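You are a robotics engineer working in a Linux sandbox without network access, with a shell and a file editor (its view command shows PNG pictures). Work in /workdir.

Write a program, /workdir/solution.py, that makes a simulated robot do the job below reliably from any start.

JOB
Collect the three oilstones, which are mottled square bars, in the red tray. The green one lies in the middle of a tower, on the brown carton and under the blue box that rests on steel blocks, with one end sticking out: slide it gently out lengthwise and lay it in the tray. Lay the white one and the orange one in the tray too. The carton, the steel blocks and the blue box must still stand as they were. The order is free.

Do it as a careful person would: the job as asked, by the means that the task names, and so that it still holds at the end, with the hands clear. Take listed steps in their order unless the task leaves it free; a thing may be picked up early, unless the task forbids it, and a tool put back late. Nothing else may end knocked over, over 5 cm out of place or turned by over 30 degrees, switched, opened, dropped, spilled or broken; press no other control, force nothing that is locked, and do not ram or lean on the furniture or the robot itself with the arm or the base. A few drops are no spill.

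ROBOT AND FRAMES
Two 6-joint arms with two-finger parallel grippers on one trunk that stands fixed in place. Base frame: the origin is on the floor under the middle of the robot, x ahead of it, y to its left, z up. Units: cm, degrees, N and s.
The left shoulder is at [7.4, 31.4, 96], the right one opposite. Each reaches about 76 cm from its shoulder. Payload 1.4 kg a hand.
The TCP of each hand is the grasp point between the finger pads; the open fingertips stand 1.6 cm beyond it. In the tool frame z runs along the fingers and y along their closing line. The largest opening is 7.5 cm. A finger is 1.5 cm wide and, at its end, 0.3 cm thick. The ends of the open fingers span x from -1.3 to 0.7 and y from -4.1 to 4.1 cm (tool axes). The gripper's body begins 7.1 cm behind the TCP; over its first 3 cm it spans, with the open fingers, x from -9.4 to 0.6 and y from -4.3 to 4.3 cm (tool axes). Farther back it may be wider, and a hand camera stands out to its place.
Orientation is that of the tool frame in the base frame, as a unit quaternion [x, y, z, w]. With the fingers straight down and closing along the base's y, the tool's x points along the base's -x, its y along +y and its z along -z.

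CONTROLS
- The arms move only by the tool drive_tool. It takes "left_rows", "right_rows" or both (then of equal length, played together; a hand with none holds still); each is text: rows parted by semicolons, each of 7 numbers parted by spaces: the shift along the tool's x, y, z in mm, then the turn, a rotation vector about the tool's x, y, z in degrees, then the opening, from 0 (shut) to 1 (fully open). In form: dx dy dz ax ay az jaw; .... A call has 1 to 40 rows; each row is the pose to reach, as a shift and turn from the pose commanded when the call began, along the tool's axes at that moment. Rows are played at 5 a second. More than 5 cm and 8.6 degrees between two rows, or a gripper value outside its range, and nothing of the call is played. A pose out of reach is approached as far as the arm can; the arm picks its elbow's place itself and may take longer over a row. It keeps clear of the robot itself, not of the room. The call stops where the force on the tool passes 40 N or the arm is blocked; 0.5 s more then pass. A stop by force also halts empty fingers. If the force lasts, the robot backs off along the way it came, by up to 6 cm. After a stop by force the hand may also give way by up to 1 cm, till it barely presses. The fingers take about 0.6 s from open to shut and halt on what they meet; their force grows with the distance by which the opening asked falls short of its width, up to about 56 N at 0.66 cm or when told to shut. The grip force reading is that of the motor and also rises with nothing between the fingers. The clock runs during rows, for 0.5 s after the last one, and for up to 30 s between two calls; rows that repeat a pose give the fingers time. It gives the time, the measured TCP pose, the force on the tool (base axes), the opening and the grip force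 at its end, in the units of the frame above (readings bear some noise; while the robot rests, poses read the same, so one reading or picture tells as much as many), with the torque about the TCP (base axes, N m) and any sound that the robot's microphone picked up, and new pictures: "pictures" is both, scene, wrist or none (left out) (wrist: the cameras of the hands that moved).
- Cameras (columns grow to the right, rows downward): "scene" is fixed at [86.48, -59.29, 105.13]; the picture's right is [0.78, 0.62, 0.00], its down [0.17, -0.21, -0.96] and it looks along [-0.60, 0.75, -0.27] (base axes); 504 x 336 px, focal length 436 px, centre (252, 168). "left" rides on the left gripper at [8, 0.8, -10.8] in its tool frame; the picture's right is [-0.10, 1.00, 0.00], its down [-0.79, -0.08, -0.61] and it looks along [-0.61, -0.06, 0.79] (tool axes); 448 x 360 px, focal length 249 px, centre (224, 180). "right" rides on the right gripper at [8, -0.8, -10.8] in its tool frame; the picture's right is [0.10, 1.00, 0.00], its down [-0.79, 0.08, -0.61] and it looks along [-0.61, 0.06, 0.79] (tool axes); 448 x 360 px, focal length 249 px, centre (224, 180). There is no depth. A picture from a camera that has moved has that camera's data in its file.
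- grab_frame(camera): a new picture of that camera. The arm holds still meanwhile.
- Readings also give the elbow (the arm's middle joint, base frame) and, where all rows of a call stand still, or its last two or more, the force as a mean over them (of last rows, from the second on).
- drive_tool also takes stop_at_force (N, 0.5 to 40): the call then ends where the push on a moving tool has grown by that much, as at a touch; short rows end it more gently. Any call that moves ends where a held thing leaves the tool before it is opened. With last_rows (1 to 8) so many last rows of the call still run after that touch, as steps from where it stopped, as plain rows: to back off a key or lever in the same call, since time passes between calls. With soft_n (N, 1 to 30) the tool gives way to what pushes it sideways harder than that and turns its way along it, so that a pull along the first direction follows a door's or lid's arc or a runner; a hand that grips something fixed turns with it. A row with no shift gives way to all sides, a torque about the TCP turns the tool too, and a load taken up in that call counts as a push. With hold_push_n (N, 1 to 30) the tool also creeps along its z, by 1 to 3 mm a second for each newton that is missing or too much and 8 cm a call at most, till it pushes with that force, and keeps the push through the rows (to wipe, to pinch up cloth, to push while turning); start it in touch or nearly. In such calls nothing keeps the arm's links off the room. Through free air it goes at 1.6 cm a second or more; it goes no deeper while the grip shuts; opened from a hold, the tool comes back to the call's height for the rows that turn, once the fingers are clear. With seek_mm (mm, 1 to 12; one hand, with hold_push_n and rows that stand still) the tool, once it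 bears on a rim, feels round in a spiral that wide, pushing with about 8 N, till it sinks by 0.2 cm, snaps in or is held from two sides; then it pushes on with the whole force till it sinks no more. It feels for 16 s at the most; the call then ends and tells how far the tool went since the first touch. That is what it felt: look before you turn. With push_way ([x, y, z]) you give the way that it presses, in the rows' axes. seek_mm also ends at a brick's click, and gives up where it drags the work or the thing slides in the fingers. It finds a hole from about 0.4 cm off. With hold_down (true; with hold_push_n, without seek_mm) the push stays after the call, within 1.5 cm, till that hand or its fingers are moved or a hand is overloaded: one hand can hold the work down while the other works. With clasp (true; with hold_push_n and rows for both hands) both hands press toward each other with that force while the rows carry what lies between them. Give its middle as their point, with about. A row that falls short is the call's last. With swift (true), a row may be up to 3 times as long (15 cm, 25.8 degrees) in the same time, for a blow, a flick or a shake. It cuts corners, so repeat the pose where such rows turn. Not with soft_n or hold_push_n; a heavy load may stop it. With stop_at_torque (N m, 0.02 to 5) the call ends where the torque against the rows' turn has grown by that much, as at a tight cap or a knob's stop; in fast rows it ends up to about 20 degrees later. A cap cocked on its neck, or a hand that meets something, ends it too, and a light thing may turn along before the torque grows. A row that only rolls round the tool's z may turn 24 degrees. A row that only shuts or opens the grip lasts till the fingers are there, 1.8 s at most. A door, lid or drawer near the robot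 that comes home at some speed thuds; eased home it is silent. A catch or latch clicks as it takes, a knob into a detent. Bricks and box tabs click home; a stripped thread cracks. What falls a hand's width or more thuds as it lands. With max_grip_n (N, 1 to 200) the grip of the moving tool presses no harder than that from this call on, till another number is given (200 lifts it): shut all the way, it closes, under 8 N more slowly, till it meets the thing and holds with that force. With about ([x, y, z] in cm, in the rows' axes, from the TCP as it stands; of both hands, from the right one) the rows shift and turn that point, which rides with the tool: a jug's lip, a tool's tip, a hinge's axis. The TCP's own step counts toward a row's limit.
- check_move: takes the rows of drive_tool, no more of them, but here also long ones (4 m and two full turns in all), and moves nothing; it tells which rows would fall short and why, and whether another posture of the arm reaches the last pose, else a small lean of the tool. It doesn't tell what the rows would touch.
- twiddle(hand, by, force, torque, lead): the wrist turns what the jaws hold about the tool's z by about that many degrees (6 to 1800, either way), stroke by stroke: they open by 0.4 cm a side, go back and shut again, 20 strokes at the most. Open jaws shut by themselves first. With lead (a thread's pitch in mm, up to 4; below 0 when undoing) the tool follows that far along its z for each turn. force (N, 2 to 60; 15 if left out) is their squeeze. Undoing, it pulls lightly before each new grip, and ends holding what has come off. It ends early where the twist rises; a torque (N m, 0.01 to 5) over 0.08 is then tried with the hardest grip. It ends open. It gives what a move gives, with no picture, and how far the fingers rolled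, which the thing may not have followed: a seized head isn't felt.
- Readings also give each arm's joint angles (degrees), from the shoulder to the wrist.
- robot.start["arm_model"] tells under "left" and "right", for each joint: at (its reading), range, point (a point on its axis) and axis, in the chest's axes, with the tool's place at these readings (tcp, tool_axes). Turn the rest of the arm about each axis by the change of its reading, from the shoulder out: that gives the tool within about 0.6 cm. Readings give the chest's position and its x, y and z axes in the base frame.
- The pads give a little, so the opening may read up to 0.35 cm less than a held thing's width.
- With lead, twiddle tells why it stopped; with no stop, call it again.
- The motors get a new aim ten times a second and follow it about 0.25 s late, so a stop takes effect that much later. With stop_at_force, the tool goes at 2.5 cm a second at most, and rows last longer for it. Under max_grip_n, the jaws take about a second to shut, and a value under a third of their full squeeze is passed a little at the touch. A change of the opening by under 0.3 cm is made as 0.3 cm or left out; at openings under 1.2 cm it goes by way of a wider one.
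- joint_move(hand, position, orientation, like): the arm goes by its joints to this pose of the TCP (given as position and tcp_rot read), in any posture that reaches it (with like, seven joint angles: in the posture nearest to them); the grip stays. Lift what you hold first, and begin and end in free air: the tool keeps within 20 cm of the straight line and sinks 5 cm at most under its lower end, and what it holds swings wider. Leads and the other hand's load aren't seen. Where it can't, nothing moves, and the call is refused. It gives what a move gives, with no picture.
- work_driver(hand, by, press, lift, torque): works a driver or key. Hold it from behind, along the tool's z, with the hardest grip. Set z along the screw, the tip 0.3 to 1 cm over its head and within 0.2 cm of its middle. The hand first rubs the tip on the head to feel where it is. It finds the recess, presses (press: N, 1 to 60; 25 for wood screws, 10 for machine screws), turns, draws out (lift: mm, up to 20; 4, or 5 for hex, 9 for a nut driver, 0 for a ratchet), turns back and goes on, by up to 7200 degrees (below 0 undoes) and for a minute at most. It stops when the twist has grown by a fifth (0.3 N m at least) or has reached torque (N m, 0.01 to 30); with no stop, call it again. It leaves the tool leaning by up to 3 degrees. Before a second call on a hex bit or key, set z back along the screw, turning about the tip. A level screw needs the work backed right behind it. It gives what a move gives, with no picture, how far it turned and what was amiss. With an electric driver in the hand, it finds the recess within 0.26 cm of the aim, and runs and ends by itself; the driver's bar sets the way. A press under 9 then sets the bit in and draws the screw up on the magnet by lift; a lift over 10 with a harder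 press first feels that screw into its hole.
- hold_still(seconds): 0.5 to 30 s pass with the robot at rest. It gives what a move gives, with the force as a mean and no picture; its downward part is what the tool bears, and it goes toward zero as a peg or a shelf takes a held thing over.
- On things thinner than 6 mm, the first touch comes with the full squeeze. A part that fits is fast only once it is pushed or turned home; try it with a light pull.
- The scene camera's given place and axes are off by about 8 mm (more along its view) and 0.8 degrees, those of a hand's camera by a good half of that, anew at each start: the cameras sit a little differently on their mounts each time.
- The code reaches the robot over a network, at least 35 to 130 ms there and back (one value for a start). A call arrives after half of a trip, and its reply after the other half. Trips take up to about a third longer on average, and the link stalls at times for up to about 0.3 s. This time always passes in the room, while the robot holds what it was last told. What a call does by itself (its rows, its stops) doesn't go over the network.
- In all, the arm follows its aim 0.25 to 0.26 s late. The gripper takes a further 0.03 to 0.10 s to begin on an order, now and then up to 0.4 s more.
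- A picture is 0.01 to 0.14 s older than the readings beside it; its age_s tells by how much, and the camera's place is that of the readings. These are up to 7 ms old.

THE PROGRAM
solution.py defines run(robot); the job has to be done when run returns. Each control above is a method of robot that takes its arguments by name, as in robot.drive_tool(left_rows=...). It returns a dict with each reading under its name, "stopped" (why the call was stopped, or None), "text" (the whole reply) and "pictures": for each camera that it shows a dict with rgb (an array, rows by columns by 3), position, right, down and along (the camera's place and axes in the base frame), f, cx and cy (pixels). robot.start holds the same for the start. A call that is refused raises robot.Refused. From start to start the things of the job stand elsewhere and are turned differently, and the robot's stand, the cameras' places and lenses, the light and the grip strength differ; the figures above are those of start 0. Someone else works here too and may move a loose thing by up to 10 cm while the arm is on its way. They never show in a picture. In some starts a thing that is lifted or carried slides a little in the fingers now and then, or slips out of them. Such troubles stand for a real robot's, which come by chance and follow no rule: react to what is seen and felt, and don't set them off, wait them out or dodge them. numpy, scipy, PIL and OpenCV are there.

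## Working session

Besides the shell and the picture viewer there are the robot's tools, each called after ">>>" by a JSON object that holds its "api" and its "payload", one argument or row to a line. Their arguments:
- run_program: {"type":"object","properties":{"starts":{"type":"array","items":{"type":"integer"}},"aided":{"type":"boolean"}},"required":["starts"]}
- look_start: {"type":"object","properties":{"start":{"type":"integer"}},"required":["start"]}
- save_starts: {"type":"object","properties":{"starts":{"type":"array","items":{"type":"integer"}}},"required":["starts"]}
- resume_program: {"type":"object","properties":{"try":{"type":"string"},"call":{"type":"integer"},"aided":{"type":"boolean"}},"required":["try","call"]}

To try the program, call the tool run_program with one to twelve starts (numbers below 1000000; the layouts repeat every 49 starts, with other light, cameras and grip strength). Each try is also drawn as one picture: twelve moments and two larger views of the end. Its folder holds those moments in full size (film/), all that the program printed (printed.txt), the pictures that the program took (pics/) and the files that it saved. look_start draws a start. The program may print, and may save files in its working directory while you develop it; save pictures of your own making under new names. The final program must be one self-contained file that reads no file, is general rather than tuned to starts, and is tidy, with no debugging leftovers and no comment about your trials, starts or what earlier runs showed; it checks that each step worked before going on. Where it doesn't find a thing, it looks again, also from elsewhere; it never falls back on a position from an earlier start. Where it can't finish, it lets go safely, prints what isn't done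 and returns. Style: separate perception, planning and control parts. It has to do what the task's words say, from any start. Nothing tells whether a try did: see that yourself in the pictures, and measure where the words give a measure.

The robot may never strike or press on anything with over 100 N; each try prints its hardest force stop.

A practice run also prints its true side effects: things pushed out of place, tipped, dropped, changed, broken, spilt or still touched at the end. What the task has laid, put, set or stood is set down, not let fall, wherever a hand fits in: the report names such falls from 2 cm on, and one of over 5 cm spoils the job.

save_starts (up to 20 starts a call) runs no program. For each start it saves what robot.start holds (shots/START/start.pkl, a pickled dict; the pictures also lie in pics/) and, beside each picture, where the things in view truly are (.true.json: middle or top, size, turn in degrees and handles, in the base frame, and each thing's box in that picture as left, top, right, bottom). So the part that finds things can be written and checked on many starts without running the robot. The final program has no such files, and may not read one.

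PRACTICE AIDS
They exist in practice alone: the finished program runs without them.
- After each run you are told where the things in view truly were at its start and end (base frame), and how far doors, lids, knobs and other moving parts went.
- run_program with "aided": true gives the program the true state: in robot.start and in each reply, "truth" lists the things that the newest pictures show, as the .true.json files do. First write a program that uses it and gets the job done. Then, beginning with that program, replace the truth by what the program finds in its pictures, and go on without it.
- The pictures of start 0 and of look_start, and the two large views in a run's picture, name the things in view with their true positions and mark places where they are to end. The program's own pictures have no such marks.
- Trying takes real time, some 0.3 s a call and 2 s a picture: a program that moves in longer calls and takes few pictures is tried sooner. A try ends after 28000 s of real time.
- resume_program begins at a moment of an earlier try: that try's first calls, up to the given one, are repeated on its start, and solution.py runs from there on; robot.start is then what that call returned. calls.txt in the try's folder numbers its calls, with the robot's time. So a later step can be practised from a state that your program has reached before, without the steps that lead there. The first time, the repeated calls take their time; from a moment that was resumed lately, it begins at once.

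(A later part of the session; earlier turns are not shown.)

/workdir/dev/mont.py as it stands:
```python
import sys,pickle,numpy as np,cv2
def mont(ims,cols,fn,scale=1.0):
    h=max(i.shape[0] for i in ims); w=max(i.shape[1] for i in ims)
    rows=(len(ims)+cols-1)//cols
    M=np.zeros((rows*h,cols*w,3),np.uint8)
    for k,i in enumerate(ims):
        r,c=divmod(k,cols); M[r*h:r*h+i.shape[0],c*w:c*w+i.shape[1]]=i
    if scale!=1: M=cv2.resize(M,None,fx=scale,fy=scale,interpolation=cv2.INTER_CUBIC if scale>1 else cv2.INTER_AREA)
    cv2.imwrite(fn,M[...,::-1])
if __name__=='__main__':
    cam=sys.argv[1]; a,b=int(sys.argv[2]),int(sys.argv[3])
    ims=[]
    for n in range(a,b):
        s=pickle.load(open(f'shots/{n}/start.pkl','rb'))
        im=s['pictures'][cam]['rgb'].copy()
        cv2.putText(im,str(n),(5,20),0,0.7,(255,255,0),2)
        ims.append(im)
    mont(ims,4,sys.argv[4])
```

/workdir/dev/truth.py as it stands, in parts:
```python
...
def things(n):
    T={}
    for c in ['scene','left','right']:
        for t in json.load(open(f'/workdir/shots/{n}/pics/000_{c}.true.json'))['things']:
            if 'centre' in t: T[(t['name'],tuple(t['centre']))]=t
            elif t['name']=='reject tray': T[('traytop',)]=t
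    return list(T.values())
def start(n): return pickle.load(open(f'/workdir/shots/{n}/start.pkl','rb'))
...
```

```bash
cd /workdir; cat > dev/lib0.py <<'E'
import numpy as np, pickle
from scipy.spatial.transform import Rotation
UP=np.array([0,0,1.0])
def rot(axis,deg):
    a=np.asarray(axis,float); return Rotation.from_rotvec(a/np.linalg.norm(a)*np.radians(deg)).as_matrix()
def frame(z,x):
    z=np.asarray(z,float); z=z/np.linalg.norm(z); x=np.asarray(x,float); x=x-z*(x@z); x/=np.linalg.norm(x)
    return np.column_stack([x,np.cross(z,x),z])
L1,L2,L3,L4,OFF=26.4,np.hypot(24.5,6),7.4,16.63,4.4
BEND=np.degrees(np.arctan2(6,24.5))
LIM=np.array([[-148,173],[-88,118],[2,175],[-88,88],[2,178],[-118,118]],float)
def base(side): return np.array([6.0,30.0 if side=='left' else -30.0,96.0])
def ik(side,p,R):
    p=np.asarray(p,float); x,z=R[...,0],R[...,2]
    W=p-L4*z-OFF*x-base(side)
    psi=np.arctan2(W[...,1],W[...,0]); c,s=np.cos(psi),np.sin(psi)
    ze=z[...,0]*c+z[...,1]*s; zn=-z[...,0]*s+z[...,1]*c
    pit=np.arctan2(-z[...,2],ze); dev=np.arcsin(np.clip(zn,-1,1))
    r=np.hypot(W[...,0],W[...,1])-2-L3*np.cos(pit); h=W[...,2]+L3*np.sin(pit)
    d=np.hypot(r,h); dd=np.clip(d,2,L1+L2-1e-6)
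    a1=np.arctan2(h,r)+np.arccos(np.clip((L1**2+dd**2-L2**2)/(2*L1*dd),-1,1))
    a2=np.arctan2(h,r)-np.arccos(np.clip((L2**2+dd**2-L1**2)/(2*L2*dd),-1,1))
    q2=90-np.degrees(a1); q23=90+BEND-np.degrees(a2)
    x0=np.stack([-np.sin(pit)*c,-np.sin(pit)*s,-np.cos(pit)],-1); y0=np.cross(z,x0)
    roll=np.degrees(np.arctan2((x*y0).sum(-1),(x*x0).sum(-1)))
    g=-1 if side=='left' else 1
    q=np.stack([g*np.degrees(psi),q2,q23-q2,np.degrees(pit)-q23+90,90-g*np.degrees(dev),g*roll],-1)
    return q,L1+L2-d
def fk(side,q):
    g=-1 if side=='left' else 1
    Rz=rot(UP,g*q[0]); e=Rz[:,0]
    a1=np.radians(90-q[1]); a2=np.radians(90+BEND-q[1]-q[2])
    J4=base(side)+e*(2+L1*np.cos(a1)+L2*np.cos(a2))+UP*(L1*np.sin(a1)+L2*np.sin(a2))
    Rl=Rz@rot([0,1,0],q[1]+q[2]-90+q[3]); W=J4+L3*Rl[:,0]
    R=Rl@rot(UP,g*(90-q[4]))@rot([1,0,0],g*q[5])@np.array([[0,0,1],[0,1,0],[-1,0,0]])
    return W+L4*R[:,2]+OFF*R[:,0],R
class Hand:
    def __init__(s,robot,side):
        s.robot,s.side=robot,side; s.last=robot.start; s.jaw=1.0; s.p,s.R=s.read()
    def read(s):
        return np.array(s.last[s.side+'_position'],float),Rotation.from_quat(s.last[s.side+'_tcp_rot']).as_matrix()
    def q(s): return np.array(s.last[s.side+'_joint angles'])[[0,1,3,4,5,6]]
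    def play(s,poses,**kw):
        for i in range(0,len(poses),40):
            ch=poses[i:i+40]; rows=[]
            for p,R in ch:
                d=s.R.T@(p-s.p)*10; a=Rotation.from_matrix(s.R.T@R).as_rotvec(degrees=True)
                rows.append(' '.join('%.2f'%v for v in [*d,*a])+' %.3f'%s.jaw)
            s.last=s.robot.drive_tool(**{s.side+'_rows':';'.join(rows)},**kw)
            if s.last['stopped']:
                print('STOP',s.last['stopped']); s.p,s.R=s.read(); return False
            s.p,s.R=ch[-1]
        return True
    def line(s,p,R=None,step=2.0,**kw):
        R=s.R if R is None else R; p=np.asarray(p,float)
        rv=Rotation.from_matrix(s.R.T@R).as_rotvec()
        n=int(max(1,np.ceil(np.linalg.norm(p-s.p)/step),np.ceil(np.degrees(np.linalg.norm(rv))/6)))
        return s.play([(s.p+(p-s.p)*t,s.R@Rotation.from_rotvec(rv*t).as_matrix()) for t in np.arange(1,n+1)/n],**kw)
    def swing(s,p,R,**kw):
        qa,_=ik(s.side,s.p,s.R); qb,m=ik(s.side,p,R)
        assert m>0,m
        n=2
        while True:
            P=[fk(s.side,qa+(qb-qa)*t) for t in np.arange(n+1)/n]
            if all(np.linalg.norm(a[0]-b[0])<3.5 and np.degrees(Rotation.from_matrix(a[1].T@b[1]).magnitude())<7 for a,b in zip(P,P[1:])): break
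            n+=1
        return s.play(P[1:],**kw)
    def err(s,p=None,R=None):
        p=s.p if p is None else p; R=s.R if R is None else R
        a,A=s.read(); return a-p,Rotation.from_matrix(A@R.T).as_rotvec(degrees=True)
E
cat > dev/e1.py <<'E'
def run(robot):
    np.set_printoptions(precision=2,suppress=True,linewidth=150)
    L,Rr=Hand(robot,'left'),Hand(robot,'right')
    log=[]
    def snap(h,tag):
        r=robot.grab_frame(camera=h.side); log.append((tag,h.side,h.last,r))
        print(tag,h.side,'cmd',h.p,'err',*h.err(),'q',h.q(),'F',h.last[h.side+'_ft_force'])
    print(robot.start.keys())
    r=robot.check_move(left_rows='0 0 0 0 0 0 1'); print(r['text'])
    r=robot.check_move(left_rows='0 0 -50 0 0 0 1; -500 0 0 0 0 0 1'); print(r['text'])
    # left hand upright, right camera looks at it
    down=frame([0,0,-1],[-1,0,0])
    L.swing(np.array([38,20,100.]),down); print(L.last['text'])
    Rr.swing(np.array([36,-3,106.]),frame([0.25,0.95,-0.6],[0,0,-1])); snap(Rr,'side')
    L.swing(np.array([38,20,100.]),frame([0,0,-1],[0,-1,0])); snap(Rr,'front')
    L.jaw=0; L.line(L.p); snap(Rr,'front shut'); snap(L,'shut')
    L.swing(np.array([38,20,100.]),frame([0,0,-1],[-0.5,0.86,0])); snap(Rr,'back')
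    L.jaw=1; L.line(L.p); snap(L,'open'); snap(Rr,'back open')
    r=robot.grab_frame(camera='scene'); print(r.keys()); print(r['text'])
    pickle.dump(log,open('log.pkl','wb'))
E
cat dev/lib0.py dev/e1.py > solution.py
python3 - <<'E'
import sys; sys.path.insert(0,'/workdir/dev')
from lib0 import *; from truth import *
np.set_printoptions(precision=2,suppress=True)
for n in (0,1):
  s=start(n)
  for side in ('left','right'):
    p=np.array(s[side+'_position']);R=Rotation.from_quat(s[side+'_tcp_rot']).as_matrix()
    q,m=ik(side,p,R); print(q,s[side+'_joint angles'],fk(side,q)[0]-p)
    q=np.array([20,30,70,40,60,50.]); print(ik(side,*fk(side,q)))
print(ik('right',np.array([36,-3,106.]),frame([0.25,0.95,-0.6],[0,0,-1])))
print(ik('left',np.array([38,20,100.]),frame([0,0,-1],[-0.5,0.86,0])),ik('left',np.array([38,20,100.]),frame([0,0,-1],[0,-1,0])))
E
```

```text
[-45.54   4.08 102.54  73.12  90.4  -45.32] [-45.6, 4.1, 0.0, 102.6, 73.1, 90.4, -45.3] [-0.  0.  0.]
(array([20., 30., 70., 40., 60., 50.]), np.float64(6.0900324880041055))
[44.42 17.53 86.8  75.27 90.08 44.42] [44.4, 17.5, 0.0, 86.8, 75.3, 90.1, 44.4] [-0. -0. -0.]
(array([20., 30., 70., 40., 60., 50.]), np.float64(6.0900324880041055))
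[-27.61   5.23  97.01  77.6   90.56 -27.16] [-27.6, 5.2, 0.0, 97.1, 77.6, 90.5, -27.3] [ 0. -0.  0.]
(array([20., 30., 70., 40., 60., 50.]), np.float64(6.0900324880041055))
[26.32  7.99 89.22 82.84 89.59 26.2 ] [26.4, 8.0, 0.0, 89.2, 82.8, 89.7, 26.3] [ 0. -0.  0.]
(array([20., 30., 70., 40., 60., 50.]), np.float64(6.0900324880041055))
(array([ 29.87,  -3.66, 105.3 ,  29.37,  52.59, -27.85]), np.float64(15.604696311583602))
(array([ 21.97,  22.07,  73.56,  84.36,  90.  , -37.85]), np.float64(6.868104175122781)) (array([ 9.93, 11.71, 87.1 , 81.2 , 90.  , 99.93]), np.float64(10.210282831213))
```

>>> {"api": "run_program", "payload": {
  "starts": [8],
  "aided": true
}}

```text
start 8: the program ran to its end; ended at 18 s after 16 calls; force stops 0; side effects: none; picture: runs/004_start8/film.png
truly, at the start (base frame, cm): oilstone middle [67.6, 20.9, 82.2], turned -90.0 degrees; reject tray top [66.5, -13.4, 71.5], turned -81.0 degrees; oilstone middle [46.9, -0.5, 72.2], turned -39.0 degrees; oilstone middle [66.6, -31.8, 72.2], turned 139.0 degrees; spares box middle [62.6, 27.0, 88.0], turned -90.0 degrees; reject tray middle [66.5, -13.4, 72.2], turned -81.0 degrees; steel block blank middle [62.6, 27.0, 84.0], turned -90.0 degrees; steel block blank middle [62.6, 27.0, 82.0], turned -90.0 degrees
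truly, at the end (base frame, cm): oilstone middle [67.6, 20.9, 82.2], turned -90.0 degrees; reject tray top [66.5, -13.4, 71.5], turned -81.0 degrees; oilstone middle [46.9, -0.5, 72.2], turned -39.0 degrees; oilstone middle [66.6, -31.8, 72.2], turned 139.0 degrees; spares box middle [62.6, 27.0, 88.0], turned -90.0 degrees; steel block blank middle [62.6, 27.0, 84.0], turned -90.0 degrees; steel block blank middle [62.6, 27.0, 82.0], turned -90.0 degrees; steel block blank middle [71.6, 27.0, 84.0], turned -90.0 degrees; carton middle [67.1, 25.0, 76.0], turned -85.0 degrees; steel block blank middle [71.6, 27.0, 82.0], turned -90.0 degrees
dict_keys(['stopped', 'text', 'time_s', 'left_position', 'left_tcp_rot', 'left_ft_force', 'left_wrist_torque', 'left_grip_width', 'left_grasp_force', 'left_joint angles', 'left_elbow', 'right_position', 'right_tcp_rot', 'right_ft_force', 'right_wrist_torque', 'right_grip_width', 'right_grasp_force', 'right_joint angles', 'right_elbow', 'chest position', 'chest axes', 'truth', 'pictures', 'arm_model'])
every row is in reach
left hand would fall short: row 1, 2 (row 1: joint 4 at its end (1 is at the shoulder); short by 1.5 cm and 0.0 degrees; no clear posture reaches the last pose from here)
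time_s: 2.6
left_position: [37.76, 20.09, 100.15]
left_tcp_rot: [0.001, 1.0, 0.001, 0.002]
left_ft_force: [-2.6, 0.8, 0.4]
left_wrist_torque: [0.03, -0.03, 0.01]
left_grip_width: 7.51
left_grasp_force: 0.1
left_joint angles: [15.4, 23.5, 0.0, 71.2, 85.1, 90.1, 15.3]
left_elbow: [18.12, 26.69, 120.19]
right_position: [35.88, -24.37, 93.51]
right_tcp_rot: [0.001, 1.0, -0.003, 0.003]
right_ft_force: [0.7, -0.1, 0.1]
right_wrist_torque: [0.03, 0.04, 0.04]
right_grip_width: 7.51
right_grasp_force: 0.1
right_joint angles: [9.5, 16.9, 0.0, 95.3, 67.6, 90.4, 9.6]
right_elbow: [15.5, -28.38, 121.3]
left joints allow a turn about the tool's z of: [140.0, -100.0]
chest position: [0.01, 0.01, 95.98]
chest axes: [[1.0, 0.0, 0.0], [0.0, 1.0, 0.0], [0.0, 0.0, 1.0]]
side right cmd [ 36.  -3. 106.] err [ 0.22 -0.08 -0.22] [-0.63  0.54 -1.03] q [ 29.9  -3.2 104.9  29.7  53.5 -27.3] F [2.1, -0.1, 1.8]
front right cmd [ 36.  -3. 106.] err [ 0.22 -0.08 -0.22] [-0.63  0.54 -1.03] q [ 29.9  -3.2 104.9  29.7  53.5 -27.3] F [2.1, -0.1, 1.8]
front shut right cmd [ 36.  -3. 106.] err [ 0.22 -0.08 -0.22] [-0.63  0.54 -1.03] q [ 29.9  -3.2 104.9  29.7  53.5 -27.3] F [2.1, -0.1, 1.8]
shut left cmd [ 38.  20. 100.] err [-0.12 -0.05 -0.27] [ 0.08  0.41 -0.16] q [10.1 11.9 87.5 81.1 90.1 99.8] F [1.9, -0.6, 0.2]
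back right cmd [ 36.  -3. 106.] err [ 0.22 -0.08 -0.22] [-0.63  0.54 -1.03] q [ 29.9  -3.2 104.9  29.7  53.5 -27.3] F [2.1, -0.1, 1.8]
open left cmd [ 38.  20. 100.] err [-0.1   0.09 -0.06] [-0.06 -0.1   0.49] q [ 21.9  21.7  74.3  84.   90.  -37.4] F [2.2, -0.8, 1.5]
back open right cmd [ 36.  -3. 106.] err [ 0.22 -0.08 -0.22] [-0.63  0.54 -1.03] q [ 29.9  -3.2 104.9  29.7  53.5 -27.3] F [2.1, -0.1, 1.8]
dict_keys(['stopped', 'text', 'taken', 'truth', 'pictures'])
taken
```

```bash
cd /workdir; ls -R runs/004_start8 | head -50; cat runs/004_start8/calls.txt | cut -c1-200; python3 - <<'E'
import sys; sys.path.insert(0,'/workdir/dev')
import pickle,glob
from mont import *
log=pickle.load(open(glob.glob('/workdir/runs/004_start8/**/log.pkl',recursive=True)[0],'rb'))
mont([l[3]['pictures'][l[1]]['rgb'] for l in log][:6],3,'/workdir/dev/v.png',1.4)
E
```

```text
runs/004_start8:
calls.txt
film
film.png
log.pkl
pics
printed.txt
solution.py

runs/004_start8/film:
00_0s.png
01_0s.png
02_6s.png
03_6s.png
04_6s.png
05_16s.png
06_16s.png
07_18s.png
08_18s.png
09_18s.png
10_18s.png
11_18s.png

runs/004_start8/pics:
000_left.json
000_left.png
000_right.json
000_right.png
000_scene.json
000_scene.png
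006_right.json
006_right.png
008_right.json
008_right.png
010_right.json
010_right.png
011_left.json
011_left.png
014_right.json
014_right.png
016_left.json
016_left.png
017_right.json
017_right.png
018_scene.json
018_scene.png
1 0.1 s check_move
2 0.2 s check_move
3 2.6 s drive_tool
4 6.2 s drive_tool
5 6.3 s grab_frame
6 9.5 s drive_tool
7 9.6 s grab_frame
8 10.8 s drive_tool
9 10.8 s grab_frame
10 10.9 s grab_frame
11 16.1 s drive_tool
12 16.2 s grab_frame
13 17.4 s drive_tool
14 17.4 s grab_frame
15 17.5 s grab_frame
16 17.6 s grab_frame
```

View /workdir/dev/v.png

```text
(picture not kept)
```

```bash
cd /workdir; cat > dev/e2.py <<'E'
def run(robot):
    np.set_printoptions(precision=2,suppress=True,linewidth=150)
    L,Rr=Hand(robot,'left'),Hand(robot,'right')
    log=[]
    def snap(h,tag):
        r=robot.grab_frame(camera=h.side); log.append((tag,h.side,Rr.last if Rr.last['time_s']>L.last['time_s'] else L.last,r))
    L.swing(np.array([38,14,97.]),frame([0,0,-1],[-1,0,0]))
    Rr.swing(np.array([36,-3,97.]),frame([0.05,0.8,-0.6],[0,0,-1])); snap(Rr,'side')
    Rr.swing(np.array([38,-3,108.]),frame([0.05,0.8,-0.6],[0,0,-1])); snap(Rr,'side')
    L.swing(np.array([40,16,97.]),frame([0,0,-1],[0,-1,0])); snap(Rr,'front')
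    Rr.swing(np.array([39,-5,97.]),frame([0.05,0.8,-0.6],[0,0,-1])); snap(Rr,'front')
    pickle.dump(log,open('log.pkl','wb'))
E
cat dev/lib0.py dev/e2.py > solution.py
```

```text
(no output)
```

>>> {"api": "run_program", "payload": {
  "starts": [8],
  "aided": true
}}

```text
start 8: the program ran to its end; ended at 13 s after 9 calls; force stops 0; side effects: none; picture: runs/005_start8/film.png
truly, at the start (base frame, cm): oilstone middle [67.6, 20.9, 82.2], turned -90.0 degrees; reject tray top [66.5, -13.4, 71.5], turned -81.0 degrees; oilstone middle [46.9, -0.5, 72.2], turned -39.0 degrees; oilstone middle [66.6, -31.8, 72.2], turned 139.0 degrees; spares box middle [62.6, 27.0, 88.0], turned -90.0 degrees; reject tray middle [66.5, -13.4, 72.2], turned -81.0 degrees; steel block blank middle [62.6, 27.0, 84.0], turned -90.0 degrees; steel block blank middle [62.6, 27.0, 82.0], turned -90.0 degrees
truly, at the end (base frame, cm): oilstone middle [67.6, 20.9, 82.2], turned -90.0 degrees; reject tray top [66.5, -13.4, 71.5], turned -81.0 degrees; oilstone middle [46.9, -0.5, 72.2], turned -39.0 degrees; oilstone middle [66.6, -31.8, 72.2], turned 139.0 degrees; spares box middle [62.6, 27.0, 88.0], turned -90.0 degrees; steel block blank middle [62.6, 27.0, 84.0], turned -90.0 degrees; steel block blank middle [62.6, 27.0, 82.0], turned -90.0 degrees; carton middle [67.1, 25.0, 76.0], turned -85.0 degrees; steel block blank middle [71.6, 27.0, 84.0], turned -90.0 degrees; steel block blank middle [71.6, 27.0, 82.0], turned -90.0 degrees; reject tray middle [66.5, -13.4, 72.2], turned -81.0 degrees
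```

```bash
cd /workdir; cat > dev/v2.py <<'E'
import sys; sys.path.insert(0,'/workdir/dev')
import pickle,glob
from mont import *
from lib0 import *
log=pickle.load(open('/workdir/runs/005_start8/log.pkl','rb'))
ims=[]
for k,(tag,side,last,r) in enumerate(log):
    pic=r['pictures'][side]; p=np.array(last['left_position']);R=Rotation.from_quat(last['left_tcp_rot']).as_matrix()
    C=np.array([pic['right'],pic['down'],pic['along']]).T
    S=25; u,v=np.meshgrid(np.arange(-14,14,1/S),np.arange(-24,5,1/S))
    P=(np.stack([u,0*u+(-3.9),v],-1) if tag=='side' else np.stack([0*u+0.6,u,v],-1))@R.T+p
    q=(P-pic['position'])@C
    im=cv2.remap(pic['rgb'],(q[...,0]/q[...,2]*pic['f']+pic['cx']).astype('f'),(q[...,1]/q[...,2]*pic['f']+pic['cy']).astype('f'),cv2.INTER_CUBIC)
    im=(255*(im/255.)**0.6).astype('u1')
    for a in range(-14,14,2): cv2.line(im,((a+14)*S,0),((a+14)*S,12),(255,0,0)); cv2.putText(im,str(a),((a+14)*S,25),0,0.4,(255,255,0))
    for a in range(-24,5,2): cv2.line(im,(0,(a+24)*S),(12,(a+24)*S),(255,0,0)); cv2.putText(im,str(a),(14,(a+24)*S),0,0.4,(255,255,0))
    cv2.drawMarker(im,(14*S,24*S),(255,0,0))
    ims.append(im)
mont(ims,2,'/workdir/dev/v.png',1)
E
python3 dev/v2.py
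```

```text
(no output)
```

View /workdir/dev/v.png

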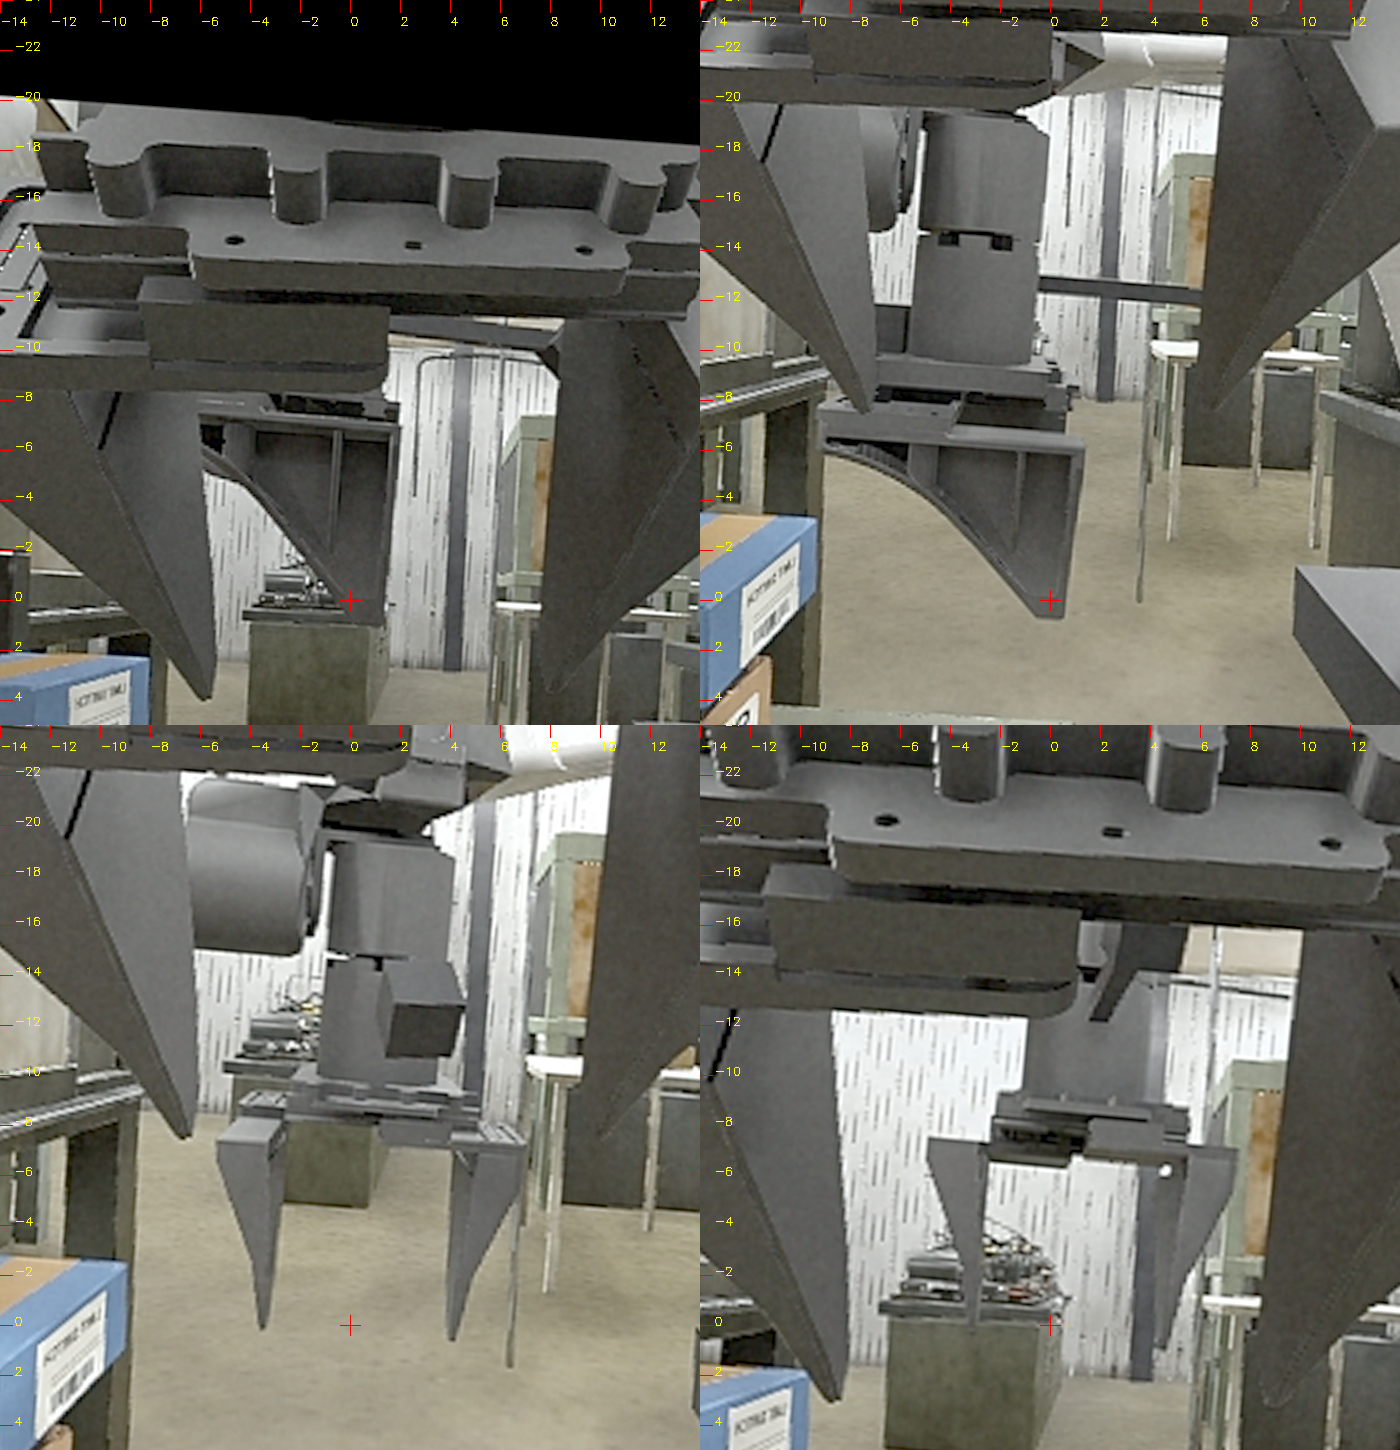

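```bash
cd /workdir; cat > dev/feas.py <<'E'
import sys; sys.path.insert(0,'/workdir/dev')
from lib0 import *; from truth import *
def layout(n):
    T=things(n)
    st=sorted([t for t in T if t['name']=='oilstone'],key=lambda t:(-round(t['centre'][2]),-t['centre'][1]))
    tr=[t for t in T if t['name']=='reject tray'][0]
    return [(np.array(t['centre'][:2]),t['yaw']) for t in st],(np.array((tr.get('centre') or tr.get('top'))[:2]),tr['yaw'])
def ok(side,p,R,m=0.7,jm=4):
    q,mm=ik(side,p,R); return (mm>m)&((q>LIM[:,0]+jm)&(q<LIM[:,1]-jm)).all(-1)
def tool(a,n,th,sg):
    c,s=np.cos(np.radians(th)),np.sin(np.radians(th))
    return frame(a*c-n*s,sg*(a*s+n*c))
def rng(v): return '%d-%d'%(min(v),max(v)) if v else '-'
if __name__=='__main__':
  rows=[]
  for n in range(49):
    st,tr=layout(n); g=np.r_[st[0][0],82.25]; a=np.array([0,1.,0])
    out=[]
    for side,rho,sg in [('left',0,1),('left',15,1),('left',30,1),('left',0,-1),('left',15,-1),('left',90,1),('left',90,-1),('right',0,-1),('right',15,-1),('right',90,1),('right',90,-1)]:
        nn=np.array([-np.sin(np.radians(rho)),0,np.cos(np.radians(rho))])
        good=[]
        for th in range(20,111,5):
            R=tool(a,nn,th,sg); p=g-a*4.8+nn*0.5
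            if ok(side,np.array([p-a*d for d in (0,3,6,9)]),R).all(): good.append(th)
        out.append('%s%d%s:%-7s'%(side[0].upper(),rho,'A' if sg>0 else 'B',rng(good)))
    rows.append((g[0],'%2d (%2.0f,%2.0f) '%(n,g[0],g[1])+' '.join(out)))
  for r in sorted(rows): print(r[1])
E
python3 dev/feas.py
```

```text
11 (42,31) L0A:50-110  L15A:40-110  L30A:35-110  L0B:70-110  L15B:75-110  L90A:-       L90B:-       R0B:20-35   R15B:20-45   R90A:20-100  R90B:35-70  
 3 (48,25) L0A:75-110  L15A:55-110  L30A:50-110  L0B:80-110  L15B:85-110  L90A:-       L90B:-       R0B:20-35   R15B:20-50   R90A:20-105  R90B:55-85  
29 (48,20) L0A:85-110  L15A:65-110  L30A:55-110  L0B:95-110  L15B:100-110 L90A:-       L90B:-       R0B:20-45   R15B:20-60   R90A:20-110  R90B:75-100 
33 (48,18) L0A:90-110  L15A:70-110  L30A:60-110  L0B:105-110 L15B:105-110 L90A:-       L90B:-       R0B:20-50   R15B:20-65   R90A:20-110  R90B:80-105 
37 (48,27) L0A:70-110  L15A:50-110  L30A:45-110  L0B:75-110  L15B:80-110  L90A:-       L90B:-       R0B:20-30   R15B:20-45   R90A:20-105  R90B:20-75  
42 (48,18) L0A:90-110  L15A:75-110  L30A:60-110  L0B:105-110 L15B:110-110 L90A:-       L90B:-       R0B:20-50   R15B:20-65   R90A:20-110  R90B:80-105 
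46 (48,31) L0A:60-110  L15A:45-110  L30A:40-110  L0B:65-110  L15B:70-110  L90A:-       L90B:-       R0B:20-20   R15B:20-30   R90A:20-95   R90B:20-65  
38 (49,26) L0A:75-110  L15A:55-110  L30A:45-110  L0B:75-110  L15B:80-110  L90A:-       L90B:-       R0B:20-30   R15B:20-40   R90A:20-105  R90B:20-80  
 2 (49,26) L0A:75-110  L15A:55-110  L30A:50-110  L0B:75-110  L15B:80-110  L90A:-       L90B:-       R0B:20-30   R15B:20-40   R90A:20-105  R90B:20-80  
 5 (52,23) L0A:100-110 L15A:75-110  L30A:60-110  L0B:80-110  L15B:85-110  L90A:55-55   L90B:-       R0B:20-25   R15B:20-40   R90A:20-110  R90B:20-80  
18 (52,35) L0A:65-110  L15A:45-110  L30A:35-110  L0B:55-110  L15B:60-110  L90A:-       L90B:-       R0B:-       R15B:-       R90A:50-55   R90B:20-25  
21 (52,37) L0A:60-110  L15A:40-110  L30A:35-110  L0B:50-110  L15B:55-110  L90A:-       L90B:-       R0B:-       R15B:-       R90A:-       R90B:-      
25 (52,16) L0A:-       L15A:90-110  L30A:75-110  L0B:100-110 L15B:105-110 L90A:60-70   L90B:-       R0B:20-40   R15B:20-55   R90A:20-110  R90B:70-100 
27 (52,38) L0A:60-110  L15A:40-110  L30A:30-110  L0B:50-110  L15B:50-110  L90A:-       L90B:-       R0B:-       R15B:-       R90A:-       R90B:-      
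36 (52,13) L0A:-       L15A:100-110 L30A:85-110  L0B:-       L15B:-       L90A:60-75   L90B:-       R0B:20-45   R15B:20-65   R90A:20-30   R90B:85-110 
40 (52,26) L0A:90-110  L15A:65-110  L30A:50-110  L0B:75-110  L15B:75-110  L90A:50-50   L90B:-       R0B:-       R15B:20-30   R90A:20-100  R90B:20-70  
41 (52,33) L0A:70-110  L15A:50-110  L30A:40-110  L0B:60-110  L15B:60-110  L90A:-       L90B:-       R0B:-       R15B:-       R90A:35-75   R90B:20-45  
20 (54,26) L0A:100-110 L15A:70-110  L30A:55-110  L0B:80-110  L15B:75-110  L90A:50-55   L90B:-       R0B:-       R15B:20-25   R90A:20-100  R90B:20-70  
15 (56,21) L0A:-       L15A:90-110  L30A:70-110  L0B:100-110 L15B:85-110  L90A:50-65   L90B:-       R0B:20-20   R15B:20-35   R90A:20-110  R90B:20-80  
32 (56,21) L0A:-       L15A:90-110  L30A:70-110  L0B:100-110 L15B:85-110  L90A:50-70   L90B:-       R0B:-       R15B:20-35   R90A:20-110  R90B:20-80  
 1 (56,21) L0A:-       L15A:90-110  L30A:70-110  L0B:100-110 L15B:85-110  L90A:50-70   L90B:-       R0B:-       R15B:20-35   R90A:20-110  R90B:20-80  
 0 (58,40) L0A:-       L15A:50-110  L30A:40-110  L0B:-       L15B:45-110  L90A:30-45   L90B:-       R0B:-       R15B:-       R90A:-       R90B:-      
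 4 (58,25) L0A:-       L15A:85-110  L30A:65-110  L0B:105-110 L15B:75-110  L90A:45-65   L90B:-       R0B:-       R15B:-       R90A:30-95   R90B:20-65  
 6 (58,35) L0A:110-110 L15A:65-110  L30A:45-110  L0B:90-90   L15B:55-110  L90A:40-50   L90B:-       R0B:-       R15B:-       R90A:-       R90B:-      
12 (58,13) L0A:-       L15A:-       L30A:95-110  L0B:-       L15B:110-110 L90A:60-90   L90B:55-60   R0B:20-25   R15B:20-50   R90A:20-110  R90B:20-100 
16 (58,32) L0A:-       L15A:70-110  L30A:50-110  L0B:95-105  L15B:60-110  L90A:40-55   L90B:-       R0B:-       R15B:-       R90A:-       R90B:-      
23 (58,17) L0A:-       L15A:105-110 L30A:85-110  L0B:-       L15B:95-110  L90A:55-80   L90B:-       R0B:20-20   R15B:20-40   R90A:20-110  R90B:20-90  
24 (58,37) L0A:-       L15A:55-110  L30A:40-110  L0B:-       L15B:50-110  L90A:35-50   L90B:-       R0B:-       R15B:-       R90A:-       R90B:-      
35 (58,41) L0A:-       L15A:45-110  L30A:35-110  L0B:-       L15B:40-110  L90A:30-45   L90B:-       R0B:-       R15B:-       R90A:-       R90B:-      
39 (58,35) L0A:110-110 L15A:65-110  L30A:45-110  L0B:90-90   L15B:55-110  L90A:40-50   L90B:-       R0B:-       R15B:-       R90A:-       R90B:-      
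43 (58,18) L0A:-       L15A:105-110 L30A:80-110  L0B:-       L15B:90-110  L90A:55-80   L90B:50-50   R0B:-       R15B:20-35   R90A:20-110  R90B:20-85  
19 (58,26) L0A:-       L15A:85-110  L30A:65-110  L0B:-       L15B:70-110  L90A:45-65   L90B:-       R0B:-       R15B:-       R90A:30-90   R90B:20-60  
48 (59,26) L0A:-       L15A:90-110  L30A:70-110  L0B:-       L15B:70-110  L90A:45-70   L90B:-       R0B:-       R15B:-       R90A:35-85   R90B:20-55  
17 (60,26) L0A:-       L15A:95-110  L30A:70-110  L0B:-       L15B:75-110  L90A:45-75   L90B:45-45   R0B:-       R15B:-       R90A:40-80   R90B:20-50  
47 (61,26) L0A:-       L15A:100-110 L30A:75-110  L0B:-       L15B:80-110  L90A:45-75   L90B:45-45   R0B:-       R15B:-       R90A:45-80   R90B:20-50  
45 (62,26) L0A:-       L15A:105-110 L30A:75-110  L0B:-       L15B:85-110  L90A:45-80   L90B:45-50   R0B:-       R15B:-       R90A:50-70   R90B:20-45  
 9 (62,21) L0A:-       L15A:-       L30A:90-110  L0B:-       L15B:100-110 L90A:55-90   L90B:45-60   R0B:-       R15B:-       R90A:35-95   R90B:20-65  
34 (62,21) L0A:-       L15A:-       L30A:90-110  L0B:-       L15B:100-110 L90A:55-90   L90B:45-60   R0B:-       R15B:-       R90A:35-95   R90B:20-65  
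 7 (63,26) L0A:-       L15A:-       L30A:80-110  L0B:-       L15B:95-110  L90A:45-85   L90B:40-55   R0B:-       R15B:-       R90A:-       R90B:-      
31 (63,31) L0A:-       L15A:105-110 L30A:70-110  L0B:-       L15B:85-110  L90A:40-75   L90B:40-45   R0B:-       R15B:-       R90A:-       R90B:-      
10 (64,31) L0A:-       L15A:-       L30A:75-110  L0B:-       L15B:-       L90A:40-85   L90B:35-110  R0B:-       R15B:-       R90A:-       R90B:-      
14 (64,26) L0A:-       L15A:-       L30A:85-110  L0B:-       L15B:-       L90A:50-95   L90B:40-110  R0B:-       R15B:-       R90A:-       R90B:-      
44 (66,31) L0A:-       L15A:-       L30A:85-110  L0B:-       L15B:-       L90A:45-105  L90B:35-110  R0B:-       R15B:-       R90A:-       R90B:-      
13 (67,31) L0A:-       L15A:-       L30A:90-110  L0B:-       L15B:-       L90A:50-110  L90B:35-110  R0B:-       R15B:-       R90A:-       R90B:-      
 8 (68,21) L0A:-       L15A:-       L30A:-       L0B:-       L15B:-       L90A:70-110  L90B:45-110  R0B:-       R15B:-       R90A:-       R90B:-      
28 (71,31) L0A:-       L15A:-       L30A:-       L0B:-       L15B:-       L90A:60-110  L90B:35-110  R0B:-       R15B:-       R90A:-       R90B:-      
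22 (72,21) L0A:-       L15A:-       L30A:-       L0B:-       L15B:-       L90A:80-110  L90B:50-110  R0B:-       R15B:-       R90A:-       R90B:-      
30 (73,21) L0A:-       L15A:-       L30A:-       L0B:-       L15B:-       L90A:85-110  L90B:55-110  R0B:-       R15B:-       R90A:-       R90B:-      
26 (77,26) L0A:-       L15A:-       L30A:-       L0B:-       L15B:-       L90A:90-110  L90B:60-110  R0B:-       R15B:-       R90A:-       R90B:-      
```

```bash
cd /workdir
cat > dev/e3.py <<'E'
def okq(side,p,R,m=0.7,jm=3):
    q,mm=ik(side,p,R); return (mm>m)&((q>LIM[:,0]+jm)&(q<LIM[:,1]-jm)).all(-1)
def tool(a,n,th,sg):
    c,s=np.cos(np.radians(th)),np.sin(np.radians(th))
    return frame(a*c-n*s,sg*(a*s+n*c))
def run(robot):
    np.set_printoptions(precision=2,suppress=True,linewidth=150)
    H={s:Hand(robot,s) for s in ('left','right')}
    T=robot.start['truth']
    st=sorted([t for t in T if t['name']=='oilstone'],key=lambda t:(-round(t['centre'][2]),-t['centre'][1]))
    tr=[t for t in T if t['name']=='reject tray'][0]; tray=np.r_[(tr.get('centre') or tr.get('top'))[:2],71.5]
    log=[]; rs=np.random.RandomState(int(st[1]['centre'][0]*10))
    def snap(h,tag):
        r=robot.grab_frame(camera=h.side); log.append((tag,h.side,{k:v for k,v in h.last.items() if k not in('pictures','text')},r['pictures'][h.side],r['truth']))
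        print(tag,h.side,'cmd',h.p,'err',*h.err(),'q',h.q(),'F',h.last[h.side+'_ft_force'])
    def radial(h,p,th,roll=0):
        e=(p-base(h.side))*[1,1,0]; e/=np.linalg.norm(e)
        return tool(e,UP,th,-1)@rot(UP,roll)
    def park(h):
        p=np.array([24,45 if h.side=='left' else -45,98.]); h.swing(p,radial(h,p,88))
    for h in H.values(): park(h)
    g=np.array(st[0]['centre']); g[2]=82.25
    for side in ('right','left'):
        h=H[side]
        # overview pictures
        k=0
        for i in range(400):
            p=np.array([rs.uniform(30,62),rs.uniform(-25,5) if side=='right' else rs.uniform(-2,20),rs.uniform(96,104)])
            R=radial(h,p,rs.uniform(55,100),rs.uniform(-110,110))
            c=p+R@[8,0,-10.8]; d=R@[-0.45,0,0.89]; t=tray if (side=='right' or k%2) else g
            if not okq(side,p,R) or (t-c)@d/np.linalg.norm(t-c)<0.93: continue
            h.swing(p,R); snap(h,'over'); k+=1
            if k==6: break
        # close-ups of the stone and the tray
        s=st[2] if side=='right' else st[1]; c=np.r_[s['centre'][:2],72.25]; a0=rot(UP,s['yaw'])[:,0]
        done=0
        for th,sg,fl,off in [(90,-1,1,0),(90,-1,-1,0),(65,-1,1,3),(65,-1,-1,3),(50,-1,1,4),(50,-1,-1,4)]:
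            a=a0*fl; R=tool(a,UP,th,sg); p=c-a*off
            if done>=2 or (side=='left' and g[1]-c[1]<17) or not all(okq(side,p+UP*z,R) for z in (4,8,14)): continue
            if side=='left' and R[1,0]>0.3: continue
            h.swing(p+UP*14,R); snap(h,'stone14'); h.line(p+UP*8); snap(h,'stone8'); h.line(p+UP*4.5); snap(h,'stone4'); h.line(p+UP*14); done+=1
        for th in (80,55):
            p=tray+UP*8; R=radial(h,p,th,rs.uniform(-30,30))
            if okq(side,p,R) and okq(side,p+UP*8,R) and g[1]-p[1]>22: h.swing(p+UP*8,R); h.line(p); snap(h,'tray'); h.line(p+UP*8)
        if side=='left':
            a=np.array([0,1.,0]); p=np.array([36,g[1]-18,98]); h.swing(p,radial(h,p,80)); home=(h.p,h.R)
            for rhos,ths in (((0,5,10,15),(75,85)),((90,),(80,70,60,90))):
                for rho,th in [(r,t) for r in rhos for t in ths]:
                    nn=np.array([-np.sin(np.radians(rho)),0,np.cos(np.radians(rho))]); R=tool(a,nn,th,1)
                    p0=g-a*5.5; P=[p0+nn*9-a*4,p0+nn*6-a*2,p0+nn*4-a*1]
                    if all(okq(side,p,R) for p in P) and okq(side,P[0]+UP*6-a*3,R,0.1):
                        h.swing(P[0]+UP*6-a*3,R)
                        for p in P: h.line(p); snap(h,'tower%d'%rho)
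                        h.line(P[0]); h.line(P[0]+UP*6-a*3); h.swing(*home); break
        p=np.array([34,h.p[1],99]); h.swing(p,radial(h,p,80)); park(h)
    pickle.dump((log,robot.start),open('log.pkl','wb'))
E
cat dev/lib0.py dev/e3.py > solution.py
```

```text
(no output)
```

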